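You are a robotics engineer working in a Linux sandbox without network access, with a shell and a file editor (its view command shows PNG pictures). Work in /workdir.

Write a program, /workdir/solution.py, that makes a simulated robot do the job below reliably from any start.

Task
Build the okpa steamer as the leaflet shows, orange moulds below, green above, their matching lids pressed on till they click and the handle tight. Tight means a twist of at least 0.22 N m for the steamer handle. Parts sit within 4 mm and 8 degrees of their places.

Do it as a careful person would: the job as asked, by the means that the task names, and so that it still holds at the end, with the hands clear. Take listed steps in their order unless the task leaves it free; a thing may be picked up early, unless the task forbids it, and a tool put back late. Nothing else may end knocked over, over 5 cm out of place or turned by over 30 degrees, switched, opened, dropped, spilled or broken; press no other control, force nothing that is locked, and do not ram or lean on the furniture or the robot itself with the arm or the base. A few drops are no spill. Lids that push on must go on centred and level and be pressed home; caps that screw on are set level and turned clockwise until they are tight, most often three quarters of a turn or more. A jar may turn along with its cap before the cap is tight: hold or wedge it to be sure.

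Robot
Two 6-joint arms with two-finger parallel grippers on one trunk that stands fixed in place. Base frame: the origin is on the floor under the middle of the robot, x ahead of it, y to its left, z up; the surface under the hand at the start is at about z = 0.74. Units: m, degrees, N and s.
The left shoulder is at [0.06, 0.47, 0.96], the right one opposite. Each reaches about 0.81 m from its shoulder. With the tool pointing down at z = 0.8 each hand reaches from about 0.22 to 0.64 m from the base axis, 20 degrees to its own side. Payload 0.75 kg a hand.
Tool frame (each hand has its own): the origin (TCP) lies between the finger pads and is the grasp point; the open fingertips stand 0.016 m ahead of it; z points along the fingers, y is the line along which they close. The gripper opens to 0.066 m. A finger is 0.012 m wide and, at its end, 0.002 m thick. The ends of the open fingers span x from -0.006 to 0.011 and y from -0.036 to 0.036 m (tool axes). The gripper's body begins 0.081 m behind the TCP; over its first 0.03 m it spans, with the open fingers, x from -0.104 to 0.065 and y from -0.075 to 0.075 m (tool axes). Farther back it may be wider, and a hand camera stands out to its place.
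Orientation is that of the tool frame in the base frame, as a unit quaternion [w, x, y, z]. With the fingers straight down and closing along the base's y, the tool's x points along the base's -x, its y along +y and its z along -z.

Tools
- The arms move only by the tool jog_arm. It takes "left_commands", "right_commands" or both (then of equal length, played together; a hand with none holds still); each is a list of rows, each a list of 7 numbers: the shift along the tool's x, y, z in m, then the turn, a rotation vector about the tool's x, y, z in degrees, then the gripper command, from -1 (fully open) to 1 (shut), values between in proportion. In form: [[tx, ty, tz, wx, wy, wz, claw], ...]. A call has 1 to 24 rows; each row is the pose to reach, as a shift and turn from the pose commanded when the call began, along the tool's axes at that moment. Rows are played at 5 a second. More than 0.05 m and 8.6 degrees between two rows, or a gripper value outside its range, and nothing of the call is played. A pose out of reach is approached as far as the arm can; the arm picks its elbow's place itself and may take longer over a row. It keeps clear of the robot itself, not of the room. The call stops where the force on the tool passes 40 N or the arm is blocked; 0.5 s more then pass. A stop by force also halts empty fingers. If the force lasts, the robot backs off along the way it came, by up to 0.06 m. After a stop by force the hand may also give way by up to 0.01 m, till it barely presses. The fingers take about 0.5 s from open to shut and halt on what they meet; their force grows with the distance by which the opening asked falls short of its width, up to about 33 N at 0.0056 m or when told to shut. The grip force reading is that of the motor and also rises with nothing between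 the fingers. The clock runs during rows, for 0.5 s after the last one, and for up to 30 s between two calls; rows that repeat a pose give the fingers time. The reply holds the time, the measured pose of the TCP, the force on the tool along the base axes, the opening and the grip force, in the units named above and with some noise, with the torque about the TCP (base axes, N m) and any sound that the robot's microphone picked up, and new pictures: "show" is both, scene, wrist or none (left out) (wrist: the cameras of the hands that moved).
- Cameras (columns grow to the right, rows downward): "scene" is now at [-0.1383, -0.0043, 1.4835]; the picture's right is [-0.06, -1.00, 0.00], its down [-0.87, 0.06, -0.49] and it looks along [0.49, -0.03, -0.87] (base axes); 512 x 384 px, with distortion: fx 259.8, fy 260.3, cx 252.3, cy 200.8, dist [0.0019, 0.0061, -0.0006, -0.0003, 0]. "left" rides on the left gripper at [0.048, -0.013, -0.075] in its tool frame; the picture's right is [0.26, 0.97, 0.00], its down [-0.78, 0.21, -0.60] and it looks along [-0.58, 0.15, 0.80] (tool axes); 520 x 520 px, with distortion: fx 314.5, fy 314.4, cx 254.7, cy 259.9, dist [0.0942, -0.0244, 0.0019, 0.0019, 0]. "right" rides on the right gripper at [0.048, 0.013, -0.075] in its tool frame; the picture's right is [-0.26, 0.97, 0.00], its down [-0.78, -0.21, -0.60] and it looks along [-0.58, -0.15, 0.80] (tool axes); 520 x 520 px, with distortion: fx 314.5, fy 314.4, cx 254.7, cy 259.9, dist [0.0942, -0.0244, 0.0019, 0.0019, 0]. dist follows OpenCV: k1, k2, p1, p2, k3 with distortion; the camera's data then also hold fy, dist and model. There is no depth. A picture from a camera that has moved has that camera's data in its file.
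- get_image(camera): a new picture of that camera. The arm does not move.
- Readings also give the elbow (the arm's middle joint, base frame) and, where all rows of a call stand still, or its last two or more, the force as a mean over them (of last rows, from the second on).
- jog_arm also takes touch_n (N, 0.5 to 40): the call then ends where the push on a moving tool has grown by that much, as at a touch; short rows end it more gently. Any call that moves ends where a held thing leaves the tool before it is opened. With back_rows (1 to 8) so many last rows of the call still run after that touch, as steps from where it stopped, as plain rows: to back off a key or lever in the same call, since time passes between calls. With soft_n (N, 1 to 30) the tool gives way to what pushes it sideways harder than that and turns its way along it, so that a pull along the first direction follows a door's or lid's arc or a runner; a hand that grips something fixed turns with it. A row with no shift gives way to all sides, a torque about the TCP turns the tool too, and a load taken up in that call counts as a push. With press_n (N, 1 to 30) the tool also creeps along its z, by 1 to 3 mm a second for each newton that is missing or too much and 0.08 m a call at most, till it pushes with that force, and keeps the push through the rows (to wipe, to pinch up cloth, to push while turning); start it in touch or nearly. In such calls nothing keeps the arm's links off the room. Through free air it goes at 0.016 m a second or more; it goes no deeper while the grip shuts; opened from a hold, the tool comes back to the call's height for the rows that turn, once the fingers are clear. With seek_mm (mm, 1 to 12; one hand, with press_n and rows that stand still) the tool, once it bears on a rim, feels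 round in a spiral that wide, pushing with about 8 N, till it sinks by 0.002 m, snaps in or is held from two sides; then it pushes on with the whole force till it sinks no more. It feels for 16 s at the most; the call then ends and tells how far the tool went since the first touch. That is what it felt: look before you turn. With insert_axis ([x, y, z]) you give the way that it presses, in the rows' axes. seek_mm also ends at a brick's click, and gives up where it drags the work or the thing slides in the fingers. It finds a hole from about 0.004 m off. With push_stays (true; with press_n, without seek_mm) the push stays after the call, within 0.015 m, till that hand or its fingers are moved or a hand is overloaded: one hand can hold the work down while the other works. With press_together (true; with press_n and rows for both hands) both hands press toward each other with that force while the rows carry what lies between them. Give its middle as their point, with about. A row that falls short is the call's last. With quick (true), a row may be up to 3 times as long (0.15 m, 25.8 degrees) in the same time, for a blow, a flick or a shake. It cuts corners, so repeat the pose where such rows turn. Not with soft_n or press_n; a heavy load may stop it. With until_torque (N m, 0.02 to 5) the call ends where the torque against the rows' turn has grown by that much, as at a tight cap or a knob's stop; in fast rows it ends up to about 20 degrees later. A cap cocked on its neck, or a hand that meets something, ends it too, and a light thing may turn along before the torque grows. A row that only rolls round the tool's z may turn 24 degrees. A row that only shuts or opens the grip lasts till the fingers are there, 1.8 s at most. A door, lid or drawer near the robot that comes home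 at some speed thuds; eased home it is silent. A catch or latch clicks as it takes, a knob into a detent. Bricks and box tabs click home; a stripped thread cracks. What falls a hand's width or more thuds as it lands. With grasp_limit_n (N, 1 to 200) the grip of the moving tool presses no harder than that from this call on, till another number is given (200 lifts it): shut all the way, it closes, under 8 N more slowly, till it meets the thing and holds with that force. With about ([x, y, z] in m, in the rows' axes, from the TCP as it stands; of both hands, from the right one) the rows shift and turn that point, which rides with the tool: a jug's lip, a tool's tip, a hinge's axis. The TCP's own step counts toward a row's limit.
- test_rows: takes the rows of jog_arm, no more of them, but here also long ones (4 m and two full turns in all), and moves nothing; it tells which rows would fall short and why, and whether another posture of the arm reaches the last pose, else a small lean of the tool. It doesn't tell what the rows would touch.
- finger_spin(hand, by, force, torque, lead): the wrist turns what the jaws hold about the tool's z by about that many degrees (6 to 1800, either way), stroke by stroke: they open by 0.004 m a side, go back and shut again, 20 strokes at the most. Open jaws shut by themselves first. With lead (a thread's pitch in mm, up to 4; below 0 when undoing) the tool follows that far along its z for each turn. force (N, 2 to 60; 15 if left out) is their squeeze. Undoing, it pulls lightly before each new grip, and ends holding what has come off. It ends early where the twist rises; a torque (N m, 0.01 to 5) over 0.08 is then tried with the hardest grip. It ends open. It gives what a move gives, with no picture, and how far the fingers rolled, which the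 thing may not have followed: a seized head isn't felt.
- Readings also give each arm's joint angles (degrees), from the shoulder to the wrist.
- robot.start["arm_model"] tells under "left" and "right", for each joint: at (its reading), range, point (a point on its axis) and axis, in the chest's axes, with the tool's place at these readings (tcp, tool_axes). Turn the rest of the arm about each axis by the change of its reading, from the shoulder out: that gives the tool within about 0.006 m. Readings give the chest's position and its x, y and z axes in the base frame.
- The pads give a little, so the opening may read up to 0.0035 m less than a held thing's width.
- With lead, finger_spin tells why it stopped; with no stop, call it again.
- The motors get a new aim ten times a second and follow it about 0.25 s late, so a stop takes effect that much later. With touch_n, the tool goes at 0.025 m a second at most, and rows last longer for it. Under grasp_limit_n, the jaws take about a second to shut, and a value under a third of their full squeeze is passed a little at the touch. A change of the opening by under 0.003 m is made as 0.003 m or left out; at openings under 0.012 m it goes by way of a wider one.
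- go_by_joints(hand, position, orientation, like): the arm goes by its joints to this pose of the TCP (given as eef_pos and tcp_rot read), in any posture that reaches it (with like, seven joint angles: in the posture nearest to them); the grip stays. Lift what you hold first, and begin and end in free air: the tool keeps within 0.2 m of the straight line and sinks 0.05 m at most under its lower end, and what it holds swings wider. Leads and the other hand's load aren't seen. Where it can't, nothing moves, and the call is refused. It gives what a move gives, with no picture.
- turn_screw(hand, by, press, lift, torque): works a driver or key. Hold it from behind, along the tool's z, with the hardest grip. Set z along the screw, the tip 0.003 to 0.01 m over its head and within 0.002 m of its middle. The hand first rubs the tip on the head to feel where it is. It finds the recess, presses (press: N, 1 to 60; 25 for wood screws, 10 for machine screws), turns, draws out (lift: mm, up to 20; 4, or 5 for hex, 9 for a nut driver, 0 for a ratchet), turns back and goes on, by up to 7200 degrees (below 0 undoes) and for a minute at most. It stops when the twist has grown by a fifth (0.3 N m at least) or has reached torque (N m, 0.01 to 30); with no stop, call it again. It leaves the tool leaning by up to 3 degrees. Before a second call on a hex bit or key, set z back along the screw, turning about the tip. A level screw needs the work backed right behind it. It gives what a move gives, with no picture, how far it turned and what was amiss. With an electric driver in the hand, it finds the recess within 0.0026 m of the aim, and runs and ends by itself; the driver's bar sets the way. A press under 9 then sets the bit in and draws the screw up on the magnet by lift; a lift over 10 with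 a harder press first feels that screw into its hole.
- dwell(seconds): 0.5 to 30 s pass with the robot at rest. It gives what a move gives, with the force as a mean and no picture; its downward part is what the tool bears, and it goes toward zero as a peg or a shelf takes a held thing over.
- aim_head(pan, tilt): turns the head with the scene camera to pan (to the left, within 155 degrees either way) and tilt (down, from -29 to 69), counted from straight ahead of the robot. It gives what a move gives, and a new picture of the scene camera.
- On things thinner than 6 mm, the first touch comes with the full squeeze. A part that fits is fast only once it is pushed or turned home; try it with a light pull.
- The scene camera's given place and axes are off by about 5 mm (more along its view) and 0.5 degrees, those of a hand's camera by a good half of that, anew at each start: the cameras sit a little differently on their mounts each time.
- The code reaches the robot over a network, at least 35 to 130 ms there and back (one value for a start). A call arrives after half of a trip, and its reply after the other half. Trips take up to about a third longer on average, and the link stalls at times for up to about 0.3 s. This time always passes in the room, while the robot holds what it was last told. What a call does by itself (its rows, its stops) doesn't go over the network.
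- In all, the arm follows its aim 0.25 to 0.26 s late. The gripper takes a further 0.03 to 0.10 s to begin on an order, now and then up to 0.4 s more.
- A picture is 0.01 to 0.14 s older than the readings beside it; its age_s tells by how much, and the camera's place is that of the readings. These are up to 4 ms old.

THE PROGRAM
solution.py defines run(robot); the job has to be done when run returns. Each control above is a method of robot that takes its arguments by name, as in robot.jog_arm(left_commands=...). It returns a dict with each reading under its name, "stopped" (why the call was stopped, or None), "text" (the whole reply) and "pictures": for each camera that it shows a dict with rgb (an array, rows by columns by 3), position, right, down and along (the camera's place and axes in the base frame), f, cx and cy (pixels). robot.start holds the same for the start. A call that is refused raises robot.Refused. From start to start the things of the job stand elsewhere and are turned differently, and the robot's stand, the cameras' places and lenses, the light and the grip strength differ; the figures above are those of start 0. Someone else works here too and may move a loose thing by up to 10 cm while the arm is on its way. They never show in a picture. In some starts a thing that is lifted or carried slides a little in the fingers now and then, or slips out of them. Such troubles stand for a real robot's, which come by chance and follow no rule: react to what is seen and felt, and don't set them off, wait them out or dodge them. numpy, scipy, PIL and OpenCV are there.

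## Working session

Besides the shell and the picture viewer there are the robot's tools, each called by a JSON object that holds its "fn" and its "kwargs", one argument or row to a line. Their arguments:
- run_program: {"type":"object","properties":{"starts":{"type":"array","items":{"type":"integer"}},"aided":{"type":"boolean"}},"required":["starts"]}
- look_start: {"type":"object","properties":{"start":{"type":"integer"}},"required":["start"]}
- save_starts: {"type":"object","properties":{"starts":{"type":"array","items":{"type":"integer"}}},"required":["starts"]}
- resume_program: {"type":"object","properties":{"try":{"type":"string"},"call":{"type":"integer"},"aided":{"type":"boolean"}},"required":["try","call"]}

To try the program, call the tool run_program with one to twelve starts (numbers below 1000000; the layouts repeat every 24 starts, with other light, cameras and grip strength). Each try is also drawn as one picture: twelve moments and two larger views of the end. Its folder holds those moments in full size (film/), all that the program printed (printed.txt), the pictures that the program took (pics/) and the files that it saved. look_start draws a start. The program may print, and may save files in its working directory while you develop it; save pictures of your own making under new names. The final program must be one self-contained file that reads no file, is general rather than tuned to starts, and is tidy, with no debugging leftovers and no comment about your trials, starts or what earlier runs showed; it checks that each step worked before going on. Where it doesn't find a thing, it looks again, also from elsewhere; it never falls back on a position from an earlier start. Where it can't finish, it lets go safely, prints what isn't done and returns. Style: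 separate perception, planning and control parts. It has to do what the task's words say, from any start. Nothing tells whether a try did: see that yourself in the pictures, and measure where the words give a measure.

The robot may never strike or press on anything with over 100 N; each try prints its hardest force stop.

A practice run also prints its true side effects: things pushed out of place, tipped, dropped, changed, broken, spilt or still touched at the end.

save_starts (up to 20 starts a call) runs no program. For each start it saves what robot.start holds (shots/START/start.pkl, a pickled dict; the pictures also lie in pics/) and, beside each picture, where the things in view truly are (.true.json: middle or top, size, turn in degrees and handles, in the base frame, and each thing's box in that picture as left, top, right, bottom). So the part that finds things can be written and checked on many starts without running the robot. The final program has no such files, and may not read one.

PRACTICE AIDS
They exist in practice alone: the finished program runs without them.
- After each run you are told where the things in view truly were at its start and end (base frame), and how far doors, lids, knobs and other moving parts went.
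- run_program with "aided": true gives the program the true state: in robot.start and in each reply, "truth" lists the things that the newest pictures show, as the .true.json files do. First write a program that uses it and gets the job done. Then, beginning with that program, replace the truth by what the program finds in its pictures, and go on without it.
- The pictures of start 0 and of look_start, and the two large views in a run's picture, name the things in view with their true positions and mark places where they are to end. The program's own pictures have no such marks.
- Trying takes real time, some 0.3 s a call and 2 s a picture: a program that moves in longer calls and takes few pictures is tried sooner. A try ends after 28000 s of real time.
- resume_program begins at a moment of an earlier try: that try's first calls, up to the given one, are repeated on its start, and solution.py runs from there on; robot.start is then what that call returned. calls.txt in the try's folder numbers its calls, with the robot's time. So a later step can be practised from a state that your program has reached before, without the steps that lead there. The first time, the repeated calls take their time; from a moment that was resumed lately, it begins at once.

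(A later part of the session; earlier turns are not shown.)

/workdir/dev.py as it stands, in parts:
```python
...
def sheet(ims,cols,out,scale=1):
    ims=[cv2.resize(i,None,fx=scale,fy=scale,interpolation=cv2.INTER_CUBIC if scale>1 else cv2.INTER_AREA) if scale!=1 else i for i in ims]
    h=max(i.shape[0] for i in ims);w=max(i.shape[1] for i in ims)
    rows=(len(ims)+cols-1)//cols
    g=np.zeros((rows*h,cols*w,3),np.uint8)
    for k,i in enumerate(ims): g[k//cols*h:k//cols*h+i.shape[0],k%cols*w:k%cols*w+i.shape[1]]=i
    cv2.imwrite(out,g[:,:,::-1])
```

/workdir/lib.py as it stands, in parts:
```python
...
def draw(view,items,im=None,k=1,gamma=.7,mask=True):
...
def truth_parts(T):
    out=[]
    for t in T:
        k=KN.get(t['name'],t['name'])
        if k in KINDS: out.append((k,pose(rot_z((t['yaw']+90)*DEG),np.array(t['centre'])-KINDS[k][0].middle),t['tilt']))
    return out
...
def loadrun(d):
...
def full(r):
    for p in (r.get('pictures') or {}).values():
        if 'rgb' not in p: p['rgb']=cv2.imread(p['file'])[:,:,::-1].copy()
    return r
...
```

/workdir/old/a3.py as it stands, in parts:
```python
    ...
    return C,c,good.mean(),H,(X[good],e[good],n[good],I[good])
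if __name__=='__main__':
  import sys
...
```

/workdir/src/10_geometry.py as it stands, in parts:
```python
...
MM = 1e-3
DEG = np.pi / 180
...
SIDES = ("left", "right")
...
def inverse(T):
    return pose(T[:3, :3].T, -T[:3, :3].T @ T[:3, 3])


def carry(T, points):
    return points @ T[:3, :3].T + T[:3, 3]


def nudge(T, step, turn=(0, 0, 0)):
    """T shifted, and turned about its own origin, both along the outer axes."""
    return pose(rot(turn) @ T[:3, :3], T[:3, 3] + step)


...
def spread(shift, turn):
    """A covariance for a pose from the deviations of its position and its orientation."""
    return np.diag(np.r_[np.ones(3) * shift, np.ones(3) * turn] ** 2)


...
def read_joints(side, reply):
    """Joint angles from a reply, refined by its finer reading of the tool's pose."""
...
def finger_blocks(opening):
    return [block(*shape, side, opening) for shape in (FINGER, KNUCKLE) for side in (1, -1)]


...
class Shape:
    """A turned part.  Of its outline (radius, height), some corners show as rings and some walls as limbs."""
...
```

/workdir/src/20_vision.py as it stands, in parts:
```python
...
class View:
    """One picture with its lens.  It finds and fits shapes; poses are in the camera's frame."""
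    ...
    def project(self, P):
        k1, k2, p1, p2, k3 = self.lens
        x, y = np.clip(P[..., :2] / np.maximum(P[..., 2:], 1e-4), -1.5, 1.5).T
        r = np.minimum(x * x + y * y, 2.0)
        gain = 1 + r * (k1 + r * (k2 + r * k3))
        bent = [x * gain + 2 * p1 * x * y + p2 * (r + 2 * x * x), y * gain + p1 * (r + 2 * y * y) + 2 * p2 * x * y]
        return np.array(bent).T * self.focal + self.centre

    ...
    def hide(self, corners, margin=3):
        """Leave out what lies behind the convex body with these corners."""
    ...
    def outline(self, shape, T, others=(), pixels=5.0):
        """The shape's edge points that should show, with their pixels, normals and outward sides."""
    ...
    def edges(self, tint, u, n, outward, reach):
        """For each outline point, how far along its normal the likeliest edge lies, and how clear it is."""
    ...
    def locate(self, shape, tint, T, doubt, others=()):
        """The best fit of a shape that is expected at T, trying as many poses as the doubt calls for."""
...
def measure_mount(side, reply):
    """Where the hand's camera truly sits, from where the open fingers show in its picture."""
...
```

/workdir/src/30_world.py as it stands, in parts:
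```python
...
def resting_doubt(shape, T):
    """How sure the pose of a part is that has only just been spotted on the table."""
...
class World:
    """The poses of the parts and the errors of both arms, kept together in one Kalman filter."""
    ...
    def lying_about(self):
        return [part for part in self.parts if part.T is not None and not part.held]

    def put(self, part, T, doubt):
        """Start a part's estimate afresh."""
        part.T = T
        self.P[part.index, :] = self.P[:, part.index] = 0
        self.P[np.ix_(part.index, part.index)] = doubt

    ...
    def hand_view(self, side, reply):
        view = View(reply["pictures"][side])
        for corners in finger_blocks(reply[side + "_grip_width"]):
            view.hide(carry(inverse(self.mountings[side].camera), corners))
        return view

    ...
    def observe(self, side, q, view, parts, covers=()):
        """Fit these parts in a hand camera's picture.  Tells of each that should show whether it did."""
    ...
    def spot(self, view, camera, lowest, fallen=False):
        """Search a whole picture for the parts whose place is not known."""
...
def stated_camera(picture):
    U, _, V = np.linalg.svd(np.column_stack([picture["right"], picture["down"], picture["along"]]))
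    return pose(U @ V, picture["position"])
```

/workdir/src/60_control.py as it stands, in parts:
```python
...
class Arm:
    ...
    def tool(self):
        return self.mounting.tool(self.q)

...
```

```bash
cd /workdir; cat src/60_control.py exp/e1.py lib.py devwrap.py build.py dev.py; ls runs; ls runs/010_start97 runs/010_start97/pics | head -80
```

```text
# ======================================================================================================
# Control
# ======================================================================================================

class Setback(Exception):
    """A step did not work out, and has to be looked at and tried again."""


class Servo:
    """How far the soft joints rest from their aims: sag and friction, learnt as the arm moves."""

    STIFFNESS = np.array([43, 265, 227, 10, 37, 10.4])

    def __init__(self, side):
        self.side = side
        self.learnt = np.zeros((6, 2))
        self.doubt = np.tile(np.diag([(0.2 * DEG) ** 2, 0.2 ** 2]), (6, 1, 1))

    def friction(self, q):
        moment = np.sin(q[1] + UPPER_BEND) + np.sin(q[1] + q[2])
        return np.array([0.3, 0.1 + 0.43 * max(moment, 0.2), 0.5, 0.17, 0.2, 0.3]) * DEG

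    def give(self, q, wrench):
        """How far the joints give way under a force and torque on the pads."""
        return jacobian(self.side, q, carry(forward(self.side, q)[0], PAD)).T @ wrench / self.STIFFNESS

    def sag(self, q):
        T, axes, _ = forward(self.side, q)
        upper, fore = np.sin(q[1] + UPPER_BEND), np.sin(q[1] + q[2])
        hand = np.cross(T[:3, 2], -UP) @ axes[3:5].T * [1.7, 0.5]
        return np.array([0, 0.9 * (upper + fore), 0.42 * fore, *hand, 0]) * DEG + self.learnt[:, 0]

    def aim(self, q, heading, wrench):
        """The aim at which the joints, moving the way of heading, come to q while the pads exert the wrench."""
        return q - self.sag(q) + heading * self.friction(q) * (1 + self.learnt[:, 1]) + self.give(q, wrench)

    def learn(self, wanted, reached, heading, moved):
        for j in range(6):
            self.doubt[j] += np.diag([min(0.02 * DEG + 0.01 * np.abs(moved).max(), 0.15 * DEG), 0.02]) ** 2
            if abs(moved[j]) > 0.08 * DEG or (wanted[j] - reached[j]) * heading[j] > 0.06 * DEG:
                h = np.array([1, -heading[j] * self.friction(wanted)[j]])
                gain = self.doubt[j] @ h / (h @ self.doubt[j] @ h + (0.05 * DEG) ** 2)
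                self.learnt[j] += gain * np.clip(reached[j] - wanted[j], -0.6 * DEG, 0.6 * DEG)
                self.doubt[j] -= np.outer(gain, h @ self.doubt[j])
        self.learnt = np.clip(self.learnt, [-1.2 * DEG, -0.6], [1.2 * DEG, 0.6])


class Arm:
    """One arm with its gripper and its camera."""

    STILL = np.array([0.04, 0.08, 0.06, 0.12, 0.1, 0.2]) * DEG

    def __init__(self, robot, world, side):
        self.robot, self.world, self.side = robot, world, side
        self.mounting, self.servo = world.mountings[side], Servo(side)
        self.heading, self.opening = np.zeros(6), FULL_OPENING
        self.part = self.grip = self.aimed = None
        self.weight = 0.0
        self.note(robot.start)
        self.wanted = self.q

    def note(self, reply):
        self.reply, self.q = reply, read_joints(self.side, reply)
        self.width = reply[self.side + "_grip_width"]

    @property
    def tool(self):
        return self.mounting.tool(self.q)

    def room(self, without=()):
        load = (self.part.shape, self.grip) if self.part else None
        return Room(self.world, self.side, max(self.width, self.opening), without, load)

    def swing(self, q):
        """Let the robot take the arm to a posture by itself; after that its aim is known exactly."""
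        self.aimed = q - self.servo.sag(q)
        T = forward(self.side, self.aimed)[0]
        x, y, z, w = Rotation.from_matrix(T[:3, :3]).as_quat()
        self.note(self.robot.go_by_joints(hand=self.side, position=T[:3, 3].tolist(), orientation=[w, x, y, z]))
        self.wanted, self.heading = self.q, np.zeros(6)

    def send(self, aims, look=False, **options):
        """Play aims as rows.  Tells whether all of them were played."""
        claw = float(np.clip(1 - 2 * self.opening / FULL_OPENING, -1, 1))
        steps, before = [], self.aimed
        for aim in aims:
            d = difference(forward(self.side, aim)[0], forward(self.side, before)[0])
            count = int(max(norm(d[:3]) / 0.045, norm(d[3:]) / (8 * DEG))) + 1
            steps += list(np.linspace(before, aim, count + 1)[1:])
            before = aim
        self.heard = ""
        while steps:
            batch, steps = steps[:24], steps[24:]
            back = inverse(forward(self.side, self.aimed)[0])
            moves = [back @ forward(self.side, aim)[0] for aim in batch]
            rows = [[*T[:3, 3].tolist(), *(rotvec(T[:3, :3]) / DEG).tolist(), claw] for T in moves]
            self.note(self.robot.jog_arm(**{self.side + "_commands": rows}, **options,
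                                         show="wrist" if look and not steps else "none"))
            self.aimed = batch[-1]
            self.heard += self.reply["text"]
            if self.reply["stopped"]:
                self.aimed, self.wanted = self.q - self.servo.sag(self.q), self.q
                return False
        return True

    def follow(self, legs, look=False, push=None, free=True, rest=0, **options):
        """Move along legs of joint angles, ahead of sag and friction, building up a push on the way."""
        aims, before, started = [], self.q, self.q
        bear = np.r_[UP * self.weight, 0, 0, 0]
        for leg in legs:
            moving = np.abs(leg[-1] - before) > self.STILL
            moving |= np.abs(np.array(leg) - before).max(axis=0) > 3 * self.STILL
            held = aims[-1] if aims else self.aimed
            for k, q in enumerate(leg):
                step = q - before
                turns = moving & (np.abs(step) > 0.01 * DEG) & (np.sign(step) != self.heading)
                self.heading = np.where(turns, np.sign(step), self.heading)
                if k == 0 and turns[:3].any() and len(leg) > 1:
                    aims.append(np.where(turns, self.servo.aim(before, 0.8 * self.heading, bear), held))
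                aims.append(np.where(moving, self.servo.aim(q, self.heading, bear), held))
                before = q
        if push is not None:
            aims += [aims[-1] + self.servo.give(before, push) * share for share in np.linspace(0.2, 1, 5)]
        self.wanted = before
        played = self.send(aims + aims[-1:] * rest, look, **options)
        if played and free:
            self.servo.learn(np.where(moving, before, self.q), self.q, self.heading, (self.q - started) * moving)
        return played

    def travel(self, q, look=False, without=()):
        if not self.follow(route(self.mounting, self.room(without), self.q, q), look, rest=1):
            raise Setback("the arm was stopped on its way")

    def line(self, T, step=0.008, **how):
        path = straight_path(self.mounting, self.tool, T, step)
        if path is None:
            raise Setback("the hand cannot go straight to where it should")
        return self.follow([path], **how)

    def settle(self, T, across=0.6 * MM, upright=1.5 * MM, tries=4):
        """Correct the joints till the tool stands at T."""
        for _ in range(tries):
            d = difference(T, self.tool)
            if norm(d[:2]) < across and abs(d[2]) < upright and norm(d[3:]) < 0.5 * DEG:
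                return
            self.line(T, 0.003, rest=1)

    def set_opening(self, opening, look=False, **options):
        self.opening = opening
        self.send([self.aimed] * 2, look, **options)

    def view(self):
        """The picture of the last reply, or a new one."""
        if self.side not in self.reply.get("pictures", {}):
            self.send([self.aimed], look=True)
        if self.side not in self.reply.get("pictures", {}):
            self.reply["pictures"] = self.robot.get_image(camera=self.side)["pictures"]
        return self.world.hand_view(self.side, self.reply)

def home(side):
    sg=1 if side=='left' else -1
    return backward(side,pose(leaning(-10*sg*DEG,10*DEG),(0.30,0.46*sg,1.02)))
def experiment(robot):
    w=World();arms={s:Arm(robot,w,s) for s in SIDES}
    for s in SIDES: w.mountings[s].camera,_=measure_mount(s,robot.start)
    for s in SIDES: arms[s].swing(home(s))
    p=robot.aim_head(pan=0,tilt=52)['pictures']['scene'];v=View(p);cam=stated_camera(p)
    w.spot(v,cam,.5)
    for s in SIDES:
        a=arms[s];sg=1 if s=='left' else -1
        tier=max([p for p in w.parts if p.kind=='tier'],key=lambda p:p.T[1,3]*sg)
        big=[w.foot]+w.parts[1:3]
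        views=[(tier.middle,.33,-35,0),(np.array([.33,.55*sg,.75]),.34,0,-15),(np.array([.31,.30*sg,.75]),.34,0,-15),(np.array([.33,.06*sg,.75]),.34,0,-10),
          (w.foot.middle-.04*UP,.33,-35,10),(np.array([.62,.12*sg,.75]),.32,0,5),(w.foot.middle-.04*UP,.28,35,15),(tier.middle,.25,40,15)]
        for pt,d,dy,ln in views:
            q=viewpoint(a.mounting,a.room(),pt,d,bearing(s,pt)-sg*dy*DEG,ln*DEG)
            if q is None: say('no view',pt);continue
            a.travel(q,True);sh=w.observe(s,a.q,a.view(),big);note('view',s,a.wanted,a.heading.copy())
            if not all(sh.values()): say(s,[(p.kind,b) for p,b in sh.items()])
        hd=[p for p in w.parts if p.kind=='handle'][0]
        if s=='right' and hd.T is not None:
            for dy,ln,d in((-60,0,.17),(0,-25,.16),(60,0,.17),(0,35,.17)):
                q=viewpoint(a.mounting,a.room(),hd.middle,d,bearing(s,hd.middle)+dy*DEG,ln*DEG)
                if q is not None: a.travel(q,True);w.observe(s,a.q,a.view(),big);note('handle',s,a.wanted,a.heading.copy())
        a.travel(home(s));say(s,a.servo.learnt[:,0]/DEG,a.servo.learnt[:,1])
"""dev: load src/*.py as one namespace"""
import glob,pickle,json,time,sys
for _f in sorted(glob.glob('/workdir/src/[0-9]*.py')): exec(compile(open(_f).read(),_f,'exec'))
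from dev import sheet,loadpic
np.set_printoptions(precision=2,suppress=True,linewidth=220)
def draw(view,items,im=None,k=1,gamma=.7,mask=True):
    if im is None:
        im=(255*np.clip(view.rgb/255.,0,1)**gamma).astype(np.uint8)
        if mask: im[view.free==0]=im[view.free==0]*[.8,.8,1]+[0,0,0]
        if mask: im[cv2.morphologyEx(view.free,cv2.MORPH_GRADIENT,np.ones((2,2)))>0]=(0,200,255)
        im=cv2.resize(im,None,fx=k,fy=k,interpolation=cv2.INTER_CUBIC)
    for shape,T,*col in items:
        X,u,n,o,_=view.outline(shape,T,(),4/k+1)
        for v in (u+.5)*k-.5: cv2.circle(im,(int(v[0]*16),int(v[1]*16)),14,col[0] if col else (255,0,255),-1,cv2.LINE_AA,4)
    return im
KN={'steamer foot':'foot','steamer tier':'tier','spacer tube':'spacer'}
def truth_parts(T):
    out=[]
    for t in T:
        k=KN.get(t['name'],t['name'])
        if k in KINDS: out.append((k,pose(rot_z((t['yaw']+90)*DEG),np.array(t['centre'])-KINDS[k][0].middle),t['tilt']))
    return out
def given_camera(p):
    U,_,V=np.linalg.svd(np.c_[p['right'],p['down'],p['along']]);return pose(U@V,p['position'])
import os
def loadrun(d):
    d=glob.glob(f'/workdir/runs/{d}*')[0] if not os.path.isdir(d) else d
    log,notes=pickle.load(open(d+'/log.pkl','rb'));k=0;out=[]
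    for name,kw,r in log:
        if isinstance(r,dict):
            for c,p in (r.get('pictures') or {}).items():
                p['file']=f'{d}/pics/{k:03d}_{c}.png'
        out.append((name,kw,r));k+=1
    return out,notes
def full(r):
    for p in (r.get('pictures') or {}).values():
        if 'rgb' not in p: p['rgb']=cv2.imread(p['file'])[:,:,::-1].copy()
    return r
class Fake:
    """kinematic stand-in: old pictures, perfect joints"""
    class Refused(Exception): pass
    def __init__(s,start,scene):
        s.start=start;s.scene=scene;s.T={h:forward(h,read_joints(h,start))[0] for h in SIDES};s.n=0
    def rep(s,pics={}):
        r=dict(s.start);r['pictures']=pics
        for h in SIDES:
            q=backward(h,s.T[h]);q=q+Servo(h).sag(q);T=forward(h,q)[0];x,y,z,w=Rotation.from_matrix(T[:3,:3]).as_quat()
            r[h+'_eef_pos']=T[:3,3];r[h+'_tcp_rot']=[w,x,y,z];q=q/DEG*([-1,1,1,-1,1,-1] if h=='left' else 1);r[h+'_joint angles']=np.insert(q,2,0)
        return r
    def go_by_joints(s,hand,position,orientation):
        w,x,y,z=orientation;s.T[hand]=pose(Rotation.from_quat([x,y,z,w]).as_matrix(),position);return s.rep()
    def aim_head(s,**k): return s.rep({'scene':s.scene})
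    def jog_arm(s,show='none',**k):
        for h in SIDES:
            if h+'_commands' in k:
                r=np.array(k[h+'_commands'][-1]);s.T[h]=s.T[h]@pose(rot(r[3:6]*DEG),r[:3]);s.n+=len(k[h+'_commands'])
        return s.rep(s.start['pictures'] if show!='none' else {})

# ---- development only: log every call ----
import pickle as _pk, time as _tm, traceback as _tb
class _Log:
    def __init__(s, robot):
        s._r=robot; s.Refused=robot.Refused; s.start=robot.start; s.log=[('start',{},s._slim(robot.start))]; s.notes=[]
    def _slim(s,r):
        if not isinstance(r,dict): return r
        r=dict(r)
        if r.get('pictures'): r['pictures']={k:{a:b for a,b in p.items() if a!='rgb'} for k,p in r['pictures'].items()}
        return r
    def __getattr__(s,name):
        f=getattr(s._r,name)
        def call(**kw):
            try: r=f(**kw)
            except s.Refused as e:
                s.log.append((name,kw,'refused: '+str(e))); raise
            s.log.append((name,kw,s._slim(r))); return r
        return call
_L=None
def note(*a): _L.notes.append((len(_L.log)-1,)+a)
def say(*a): print('#%d'%(len(_L.log)-1),*a)
_main=globals().get('experiment') or run
def run(robot):
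    global _L
    np.set_printoptions(precision=2,suppress=True,linewidth=200)
    _L=_Log(robot);t=_tm.time();c=_tm.process_time()
    try: _main(_L)
    except Exception: print(_tb.format_exc()[-1500:])
    finally:
        _pk.dump((_L.log,_L.notes),open('log.pkl','wb'));print('calls',len(_L.log),'real %.0f cpu %.0f'%(_tm.time()-t,_tm.process_time()-c))
"""python build.py final | dev [experiment.py]"""
import sys,glob
s=''.join(open(f).read() for f in sorted(glob.glob('/workdir/src/[0-9]*.py'))).rstrip()+'\n'
if sys.argv[1]=='dev':
    for f in sys.argv[2:]: s+='\n'+open(f).read()
    s+=open('/workdir/devwrap.py').read()
compile(s,'solution.py','exec');open('/workdir/solution.py','w').write(s);print(len(s.splitlines()),'lines')
import numpy as np, json, cv2, pickle
def loadpic(path):
    p=json.load(open(path.replace('.png','.json')))
    for k in ('position','right','down','along','dist'): p[k]=np.array(p[k],float)
    p['rgb']=cv2.imread(path)[:,:,::-1].copy()
    return p
def ray(p,uv):
    K=np.array([[p['f'],0,p['cx']],[0,p['fy'],p['cy']],[0,0,1]])
    n=cv2.undistortPoints(np.array(uv,float).reshape(-1,1,2),K,p['dist']).reshape(-1,2)
    return n[:,:1]*p['right']+n[:,1:]*p['down']+p['along']
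def onz(p,uv,z):
    d=ray(p,uv); return p['position']+d*((z-p['position'][2])/d[:,2:3])
def tri(obs):
    A=np.zeros((3,3));b=np.zeros(3)
    for p,uv in obs:
        d=ray(p,[uv])[0];d/=np.linalg.norm(d);M=np.eye(3)-np.outer(d,d);A+=M;b+=M@p['position']
    return np.linalg.solve(A,b)
def sheet(ims,cols,out,scale=1):
    ims=[cv2.resize(i,None,fx=scale,fy=scale,interpolation=cv2.INTER_CUBIC if scale>1 else cv2.INTER_AREA) if scale!=1 else i for i in ims]
    h=max(i.shape[0] for i in ims);w=max(i.shape[1] for i in ims)
    rows=(len(ims)+cols-1)//cols
    g=np.zeros((rows*h,cols*w,3),np.uint8)
    for k,i in enumerate(ims): g[k//cols*h:k//cols*h+i.shape[0],k%cols*w:k%cols*w+i.shape[1]]=i
    cv2.imwrite(out,g[:,:,::-1])
003_start2
004_start0
005_start24
006_start24
007_start24
008_start24
008_start30
008_start40
009_start40
010_start100
010_start101
010_start102
010_start103
010_start104
010_start105
010_start106
010_start107
010_start96
010_start97
010_start98
010_start99
runs/010_start97:
calls.txt
film
film.png
log.pkl
pics
printed.txt
solution.py

runs/010_start97/pics:
000_left.json
000_left.png
000_right.json
000_right.png
000_scene.json
000_scene.png
003_scene.json
003_scene.png
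006_left.json
006_left.png
007_left.json
007_left.png
009_left.json
009_left.png
012_left.json
012_left.png
013_left.json
013_left.png
014_left.json
014_left.png
016_left.json
016_left.png
017_left.json
017_left.png
024_right.json
024_right.png
027_right.json
027_right.png
028_right.json
028_right.png
032_right.json
032_right.png
033_right.json
033_right.png
034_right.json
034_right.png
036_right.json
036_right.png
037_right.json
037_right.png
041_right.json
041_right.png
042_right.json
042_right.png
044_right.json
044_right.png
045_right.json
045_right.png
```

```bash
cd /workdir; cat > t3.py <<'EOF'
from lib import *
log,notes=loadrun('010_start96')
print([ (n[0],n[1],n[2]) for n in notes])
print([(i,l[0],list((l[2].get('pictures') or {}).keys())) for i,l in enumerate(log) if l[2].get('pictures')])
print(os.listdir('runs/010_start96/pics'))
ims=[]
for n in notes:
    if n[1]=='handle':
        r=full(log[n[0]][2]); ims.append(r['pictures']['right']['rgb'])
log,notes=loadrun('010_start98')
for n in notes:
    if n[1]=='handle':
        r=full(log[n[0]][2]); ims.append(r['pictures']['right']['rgb'])
ims=[(255*(i/255.)**.6).astype(np.uint8) for i in ims]
sheet(ims,4,'tmp/a.png',.9)
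print(log[5][2]['text'])
print(log[5][2].get('truth'))
EOF
python t3.py
```

```text
[(5, 'view', 'left'), (6, 'view', 'left'), (7, 'view', 'left'), (9, 'view', 'left'), (10, 'view', 'left'), (11, 'view', 'left'), (12, 'view', 'left'), (14, 'view', 'left'), (16, 'view', 'right'), (17, 'view', 'right'), (18, 'view', 'right'), (20, 'view', 'right'), (21, 'view', 'right'), (22, 'view', 'right'), (23, 'view', 'right'), (25, 'view', 'right'), (27, 'handle', 'right'), (28, 'handle', 'right'), (29, 'handle', 'right'), (30, 'handle', 'right')]
[(0, 'start', ['scene', 'right', 'left']), (3, 'aim_head', ['scene']), (5, 'jog_arm', ['left']), (6, 'jog_arm', ['left']), (7, 'jog_arm', ['left']), (9, 'jog_arm', ['left']), (10, 'jog_arm', ['left']), (11, 'jog_arm', ['left']), (12, 'jog_arm', ['left']), (14, 'jog_arm', ['left']), (16, 'jog_arm', ['right']), (17, 'jog_arm', ['right']), (18, 'jog_arm', ['right']), (20, 'jog_arm', ['right']), (21, 'jog_arm', ['right']), (22, 'jog_arm', ['right']), (23, 'jog_arm', ['right']), (25, 'jog_arm', ['right']), (27, 'jog_arm', ['right']), (28, 'jog_arm', ['right']), (29, 'jog_arm', ['right']), (30, 'jog_arm', ['right'])]
['007_left.json', '043_right.json', '034_right.png', '032_right.png', '000_scene.png', '030_right.json', '044_right.png', '000_left.json', '016_left.json', '000_left.png', '006_left.json', '000_scene.json', '015_left.png', '034_right.json', '020_left.png', '023_right.png', '013_left.json', '040_right.png', '041_right.json', '037_right.png', '013_left.png', '006_left.png', '012_left.png', '003_scene.json', '026_right.json', '003_scene.png', '000_right.png', '020_left.json', '009_left.json', '044_right.json', '040_right.json', '031_right.png', '026_right.png', '007_left.png', '015_left.json', '025_right.json', '023_right.json', '043_right.png',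 '037_right.json', '032_right.json', '030_right.png', '009_left.png', '012_left.json', '041_right.png', '016_left.png', '025_right.png', '000_right.json', '031_right.json'][ WARN:0@0.267] global loadsave.cpp:275 findDecoder imread_('/workdir/runs/010_start96/pics/027_right.png'): can't open/read file: check file path/integrity
Traceback (most recent call last):
  File "/workdir/t3.py", line 9, in <module>
    r=full(log[n[0]][2]); ims.append(r['pictures']['right']['rgb'])
  File "/workdir/lib.py", line 37, in full
    if 'rgb' not in p: p['rgb']=cv2.imread(p['file'])[:,:,::-1].copy()
                                ~~~~~~~~~~~~~~~~~~~~~^^^^^^^^^^
TypeError: 'NoneType' object is not subscriptable
```

View /workdir/tmp/a.png

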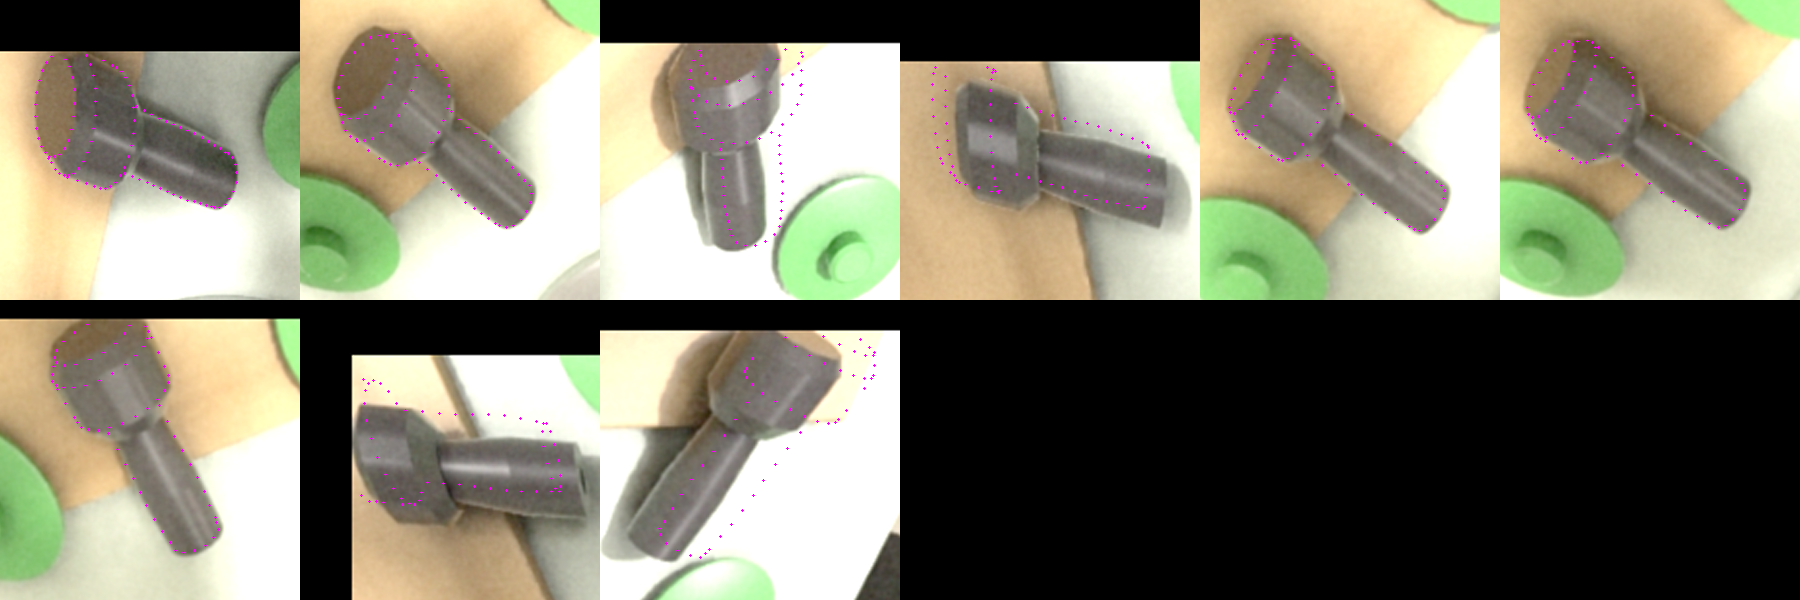

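```bash
cd /workdir; head -20 runs/010_start96/calls.txt | cut -c1-200; python - <<'EOF'
import re
s=open('lib.py').read()
old=s[s.index("def loadrun"):s.index("def full")]
new='''def loadrun(d):
    d=glob.glob(f'/workdir/runs/{d}*')[0] if not os.path.isdir(d) else d
    log,notes=pickle.load(open(d+'/log.pkl','rb'))
    files={c:sorted(glob.glob(f'{d}/pics/*_{c}.png'),key=lambda f:int(os.path.basename(f).split('_')[0])) for c in('left','right','scene')}
    for name,kw,r in log:
        if isinstance(r,dict):
            for c,p in (r.get('pictures') or {}).items():
                p['file']=files[c].pop(0) if files[c] else None
    if any(files.values()): print('loadrun: left over',{c:len(f) for c,f in files.items()})
    return log,notes
'''
open('lib.py','w').write(s.replace(old,new))
EOF
python t3.py | tail -n +4 | cut -c1-1500
```

```text
1 2.1 s go_by_joints
2 3.7 s go_by_joints
3 4.9 s aim_head
4 17.4 s jog_arm
5 19.2 s jog_arm
6 24.4 s jog_arm
7 28.9 s jog_arm
8 34.4 s jog_arm
9 36.1 s jog_arm
10 40.1 s jog_arm
11 43.8 s jog_arm
12 47.1 s jog_arm
13 52.6 s jog_arm
14 55.3 s jog_arm
15 59.4 s jog_arm
16 64.7 s jog_arm
17 68.3 s jog_arm
18 73.0 s jog_arm
19 78.5 s jog_arm
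20 80.2 s jog_arm
time_s: 19.8
left_eef_pos: [0.5161, 0.2909, 0.9985]
left_tcp_rot: [0.001, -0.166, 0.986, 0.002]
left_ft_force: [-11.6, 5.4, -4.1]
left_ft_torque: [-0.01, -0.14, -0.08]
left_grip_width: 0.066
left_grip_force: 0.0
left_joint angles: [21.5, 27.2, 0.0, 63.0, -0.1, 89.8, 40.6]
left_elbow: [0.2372, 0.4, 1.2001]
right_eef_pos: [0.3001, -0.4593, 1.0207]
right_tcp_rot: [0.088, -0.088, 0.992, 0.009]
right_ft_force: [3.1, 0.9, -0.3]
right_ft_torque: [-0.03, 0.03, -0.08]
right_grip_width: 0.066
right_grip_force: 0.0
right_joint angles: [1.2, -28.8, 0.0, 125.3, 1.7, 73.6, -9.3]
right_elbow: [-0.0322, -0.4719, 1.2521]
left joints allow a turn about the tool's z of: [210.0, -130.0]
chest position: [-0.0001, -0.0002, 0.9599]
chest axes: [[1.0, 0.0, 0.0], [0.0, 1.0, 0.0], [0.0, 0.0, 1.0]]
head pan, tilt: [0.0, 52.0]
[{'name': 'steamer foot', 'centre': [0.515, 0.01, 0.815], 'size': [0.176, 0.176, 0.15], 'yaw': -90.0, 'tilt': 0, 'foot_top_z': [0.74, 0.89]}, {'name': 'steamer tier', 'centre': [0.557, 0.316, 0.761], 'size': [0.19, 0.19, 0.025], 'yaw': -87.0, 'tilt': 0, 'foot_top_z': [0.749, 0.774]}, {'name': 'orange mould', 'centre': [0.458, 0.547, 0.764], 'size': [0.057, 0.057, 0.048], 'yaw': -69.0, 'tilt': 0, 'foot_top_z': [0.74, 0.788]}, {'name': 'orange mould', 'centre': [0.348, 0.04, 0.764], 'size': [0.057, 0.057, 0.048], 'yaw': -3.0, 'tilt': 0, 'foot_top_z': [0.74, 0.788]}, {'name': 'orange mould', 'centre': [0.338, 0.254, 0.773], 'size': [0.057, 0.057, 0.048], 'yaw': -46.0, 'tilt': 0, 'foot_top_z': [0.749, 0.797]}, {'name': 'steamer tier', 'centre': [0.607, -0.371, 0.761], 'size': [0.19, 0.19, 0.025], 'yaw': -25.0, 'tilt': 0, 'foot_top_z': [0.749, 0.774]}, {'name': 'green mould', 'centre': [0.357, -0.385, 0.773], 'size': [0.057, 0.057, 0.048], 'yaw': -90.0, 'tilt': 0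, 'foot_top_z': [0.749, 0.797]}, {'name': 'green mould', 'centre': [0.422, -0.48, 0.764], 'size': [0.057, 0.057, 0.048], 'yaw': 43.0, 'tilt': 0, 'foot_top_z': [0.74, 0.788]}, {'name': 'green mould', 'centre': [0.344, -0.169, 0.773], 'size': [0.057, 0.057, 0.048], 'yaw': -99.0, 'tilt': 0, 'foot_top_z': [0.749, 0.797]}, {'name': 'spacer tube', 'centre': [0.357, 0.09, 0.751], 'size': [0.022, 0.021, 0.05], 'yaw': -171.0, 'tilt': 90, 'foot_top_z': [0.738, 0.764]}, {'name': 'orange lid', 'centre': [0.629, 0.171, 0.761], 'size': 
```

View /workdir/tmp/a.png

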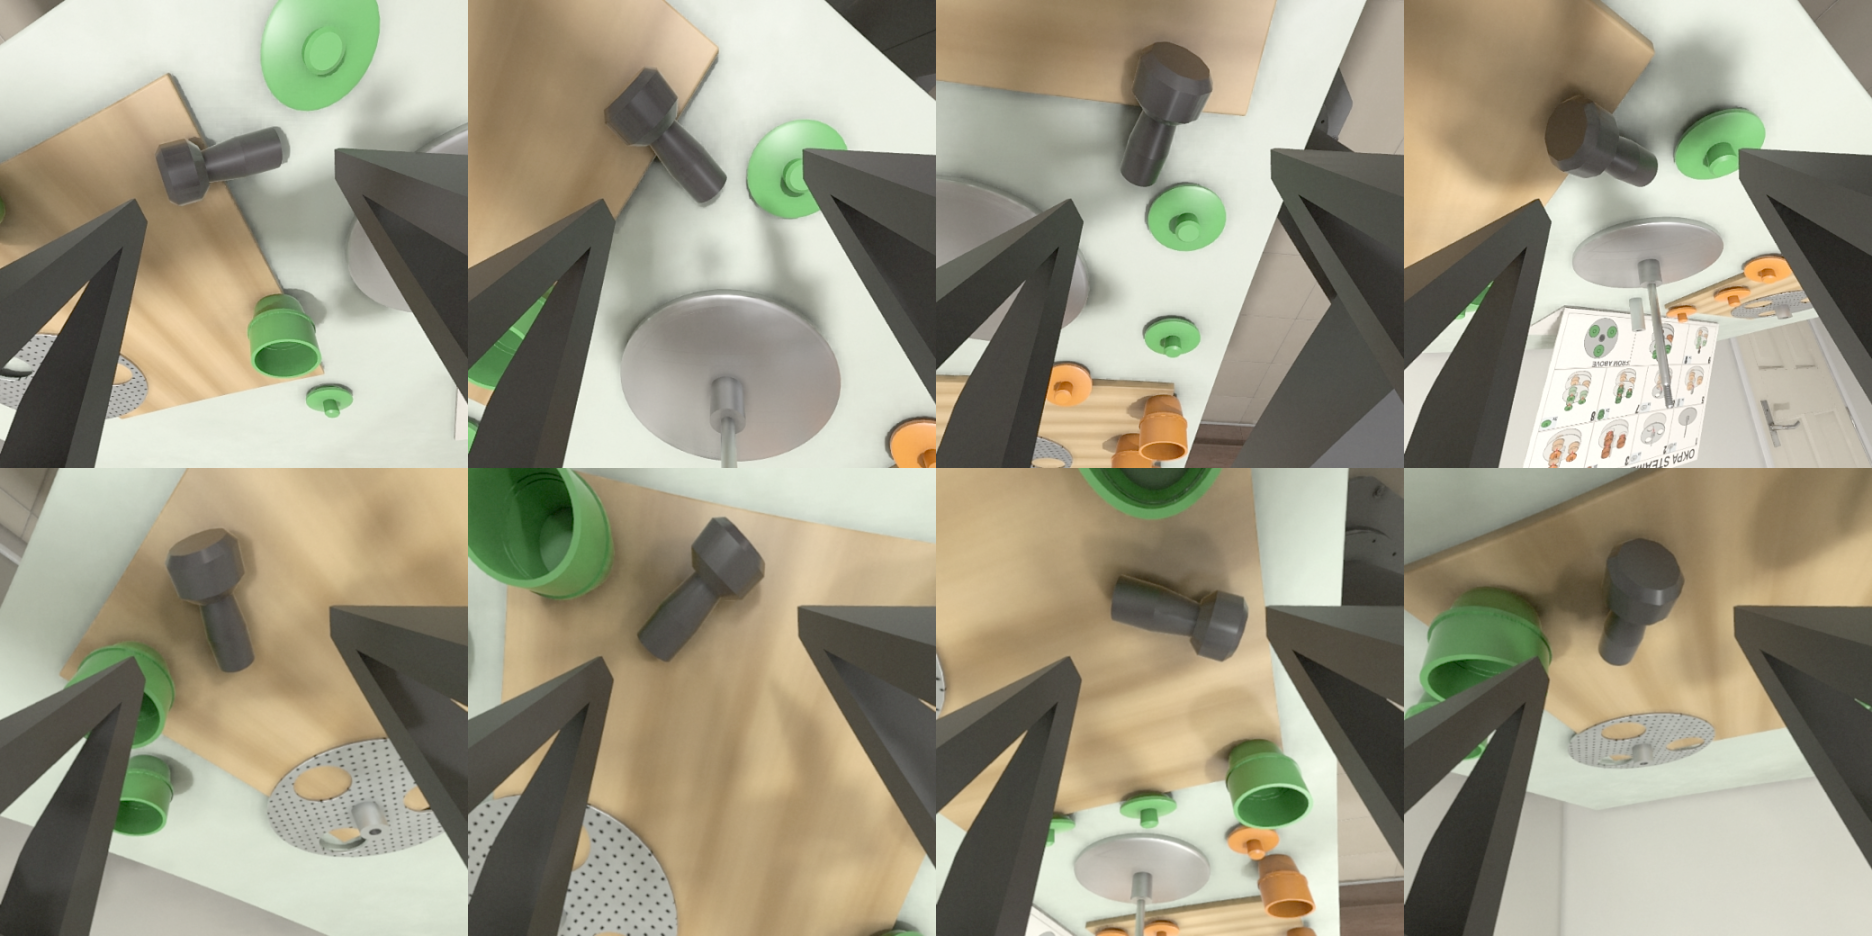

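```bash
cd /workdir; cat >> lib.py <<'EOF'
def all_truth(log):
    for name,kw,r in log:
        if isinstance(r,dict) and r.get('truth') and name=='aim_head': return truth_parts(r['truth'])
def replay(run,truth=True,verbose=False):
    """world calibrated from the survey pictures of a run (parts seeded from truth)"""
    log,notes=loadrun(run);w=World();full(log[0][2])
    for s in SIDES: w.mountings[s].camera,_=measure_mount(s,log[0][2])
    p=[full(r) for n,k,r in log if n=='aim_head'][0]['pictures']['scene'];v=View(p);cam=stated_camera(p)
    for k,T,tilt in all_truth(log):
        part=[p for p in w.parts if p.kind==k and p.T is None][0]
        if tilt<45: w.put(part,T,resting_doubt(part.shape,T))
    w.spot(v,cam,.5)
    for n in notes:
        r=full(log[n[0]][2]);s=n[2]
        if s not in r['pictures']: continue
        sh=w.observe(s,read_joints(s,r),w.hand_view(s,r),[p for p in w.lying_about() if p.kind!='handle'])
        if verbose: print(n[:3],[(p.kind,b) for p,b in sh.items() if not b],len(sh))
    return w,log,notes
EOF
cat > t3.py <<'EOF'
from lib import *
from multiprocessing import Pool
def job(s):
    w,log,notes=replay('010_start%d'%s)
    out=[]
    for n in notes:
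        if n[1]=='handle':
            r=full(log[n[0]][2]);m=w.mountings['right'];out.append((m.tool(read_joints('right',r))@m.camera,r,m.camera))
    hd=[p for p in w.parts if p.kind=='handle'][0]
    return s,hd.T,out
if __name__=='__main__':
    res=Pool(2).map(job,[96,98,99,101,102,104,105,106])
    pickle.dump(res,open('tmp/hd.pkl','wb'))
    for s,T,o in res: print(s,None if T is None else T[:3,2:].T,len(o))
EOF
time python t3.py
```

```text
96 [[-0.19 -0.96  0.19]
 [ 0.31 -0.14  0.76]] 4
98 [[-0.84  0.53  0.09]
 [ 0.41 -0.32  0.76]] 4
99 [[-0.99 -0.11  0.08]
 [ 0.44 -0.31  0.76]] 4
101 [[-0.98 -0.17  0.11]
 [ 0.51 -0.37  0.75]] 4
102 [[ 0.99  0.02  0.17]
 [ 0.49 -0.29  0.75]] 4
104 [[-0.05 -0.99  0.13]
 [ 0.29 -0.32  0.75]] 4
105 [[ 0.7  -0.7   0.1 ]
 [ 0.34 -0.07  0.75]] 4
106 [[-0.84  0.54  0.1 ]
 [ 0.68 -0.11  0.76]] 3
real	0m52.543s
user	1m42.059s
sys	0m1.468s
```

```bash
cd /workdir; cat > t4.py <<'EOF'
from lib import *
from scipy.spatial import cKDTree
res=pickle.load(open('tmp/hd.pkl','rb'))
def mk(p):
    H,r1,h2,r2,h3,r3,h4,r4,r5,h6,r6,r7=p
    return Shape([(0,H),(r1,H),(r2,h2),(r3,h3),(r4,h4),(r5,h4),(r6,h6),(r7,0),(0,0)],rings=[1,2,3,4,7],walls=[1,2,3,5,6])
p=np.array([65,13,61,17.5,49,17.5,44,12,8.5,22,11,10.])
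runs=[]
for s,T,o in res:
    vs=[]
    for cam,r,mc in o:
        v=View(r['pictures']['right'])
        for c in finger_blocks(.066): v.hide(carry(inverse(mc),c))
        vs.append((v,cam))
    best=None
    for v,cam in vs:
        f=v.locate(mk(p),'dark',inverse(cam)@T,spread(.01,11*DEG))
        if f and (best is None or f.quality>best[0]): best=(f.quality,cam@f.T)
    print(s,best[0]);runs.append([vs,best[1]])
def resid(sh,T,v,cam,found):
    X,u,n,o,_=v.outline(sh,inverse(cam)@T,(),1.0)
    d,i=cKDTree(u).query(found);return ((found-u[i])*n[i]).sum(1)
for reach in (10,8,6,5,4,3,3,2,2):
    sh=mk(p);N=len(p)+6*len(runs);A=np.zeros((N,N));b=np.zeros(N);rr=[]
    for k,(vs,T) in enumerate(runs):
        for v,cam in vs:
            X,u,n,o,_=v.outline(sh,inverse(cam)@T,(),3.)
            off,clear=v.edges('dark',u,n,o,reach);found=u+off[:,None]*n
            r0=resid(sh,T,v,cam,found);J=np.zeros((len(r0),N))
            for j in range(len(p)):
                q=p.copy();q[j]+=.2;J[:,j]=(resid(mk(q),T,v,cam,found)-r0)/.2
            for j in range(6):
                d=np.zeros(6);d[j]=.2*(MM if j<3 else DEG);J[:,len(p)+6*k+j]=(resid(sh,nudge(T,d[:3],d[3:]),v,cam,found)-r0)/.2
            ok=np.abs(J).max(1)<6
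            w=clear*ok/(1+(r0/(.35*reach))**2)*np.where(o!=0,1,.3);A+=J.T@(J*w[:,None]);b-=J.T@(w*r0);rr+=list(r0[(clear>.5)&(o!=0)])
    x=np.linalg.solve(A+np.eye(N)*3,b);p=p+x[:len(p)]
    for k,r in enumerate(runs):
        d=x[len(p)+6*k:][:6];r[1]=nudge(r[1],d[:3]*MM,d[3:]*DEG)
    print(reach,np.median(np.abs(rr)).round(2),p)
ims=[]
for vs,T in runs[:4]:
    print(T[:3,2:].T.ravel()*[1,1,1,1,1,1],np.arcsin(T[2,2])/DEG,(T[2,3]-.74)*1000)
    for v,cam in vs:
        im=draw(v,[(mk(p),inverse(cam)@T)],k=3,gamma=.5);c=(v.project(carry(inverse(cam)@T,mk(p).middle))*3).astype(int)
        ims.append(cv2.getRectSubPix(im,(480,480),(float(c[0]),float(c[1]))))
sheet(ims,4,'tmp/a.png',.95)
for vs,T in runs: print(np.arcsin(T[2,2])/DEG,(T[2,3]-.74)*1000)
EOF
time python t4.py
```

```text
96 0.5634497559336046
98 0.5300134598253583
99 0.5569020891682871
101 0.5244820748612071
102 0.5360184911333074
104 0.6684830302957567
105 0.6285629489738795
106 0.5437572385114657
10 2.07 [65.2  13.86 61.3  17.6  49.02 17.17 44.23 12.72  8.38 20.51 11.13 10.22]
8 1.69 [65.65 14.33 61.78 17.57 49.02 16.96 44.46 12.85  8.39 19.98 11.27 10.59]
6 1.2 [66.03 14.56 62.15 17.54 48.99 16.9  44.58 12.7   8.44 20.13 11.3  10.93]
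5 0.96 [66.38 14.58 62.44 17.56 49.01 16.93 44.65 12.56  8.41 20.63 11.3  11.14]
4 0.81 [66.7  14.47 62.69 17.56 49.03 16.99 44.71 12.5   8.42 21.08 11.29 11.33]
3 0.65 [66.95 14.39 62.92 17.58 49.13 17.06 44.8  12.5   8.4  21.15 11.32 11.43]
3 0.57 [67.16 14.3  63.14 17.6  49.22 17.11 44.89 12.48  8.37 21.36 11.33 11.49]
2 0.51 [67.3  14.23 63.25 17.62 49.29 17.14 44.96 12.48  8.35 21.57 11.35 11.53]
2 0.49 [67.43 14.16 63.39 17.64 49.38 17.18 45.04 12.5   8.34 21.74 11.36 11.56]
[-0.26 -0.92  0.28  0.33 -0.16  0.75] 16.187092092624795 12.815662770772839
[-0.8   0.59 -0.13  0.4  -0.33  0.78] -7.753133139065434 35.7671107528571
[-0.99 -0.1   0.11  0.43 -0.31  0.76] 6.148834739894141 21.1519266365926
[-0.98 -0.16  0.12  0.51 -0.36  0.76] 7.119946796559542 20.42242711819775
16.187092092624795 12.815662770772839
-7.753133139065434 35.7671107528571
6.148834739894141 21.1519266365926
7.119946796559542 20.42242711819775
3.4869226411245897 23.49603722820348
4.414250457922035 14.079792892581434
4.520533465075103 13.848654006735849
6.754987095160383 11.944410526718908
real	0m16.151s
user	0m16.181s
sys	0m0.524s
```

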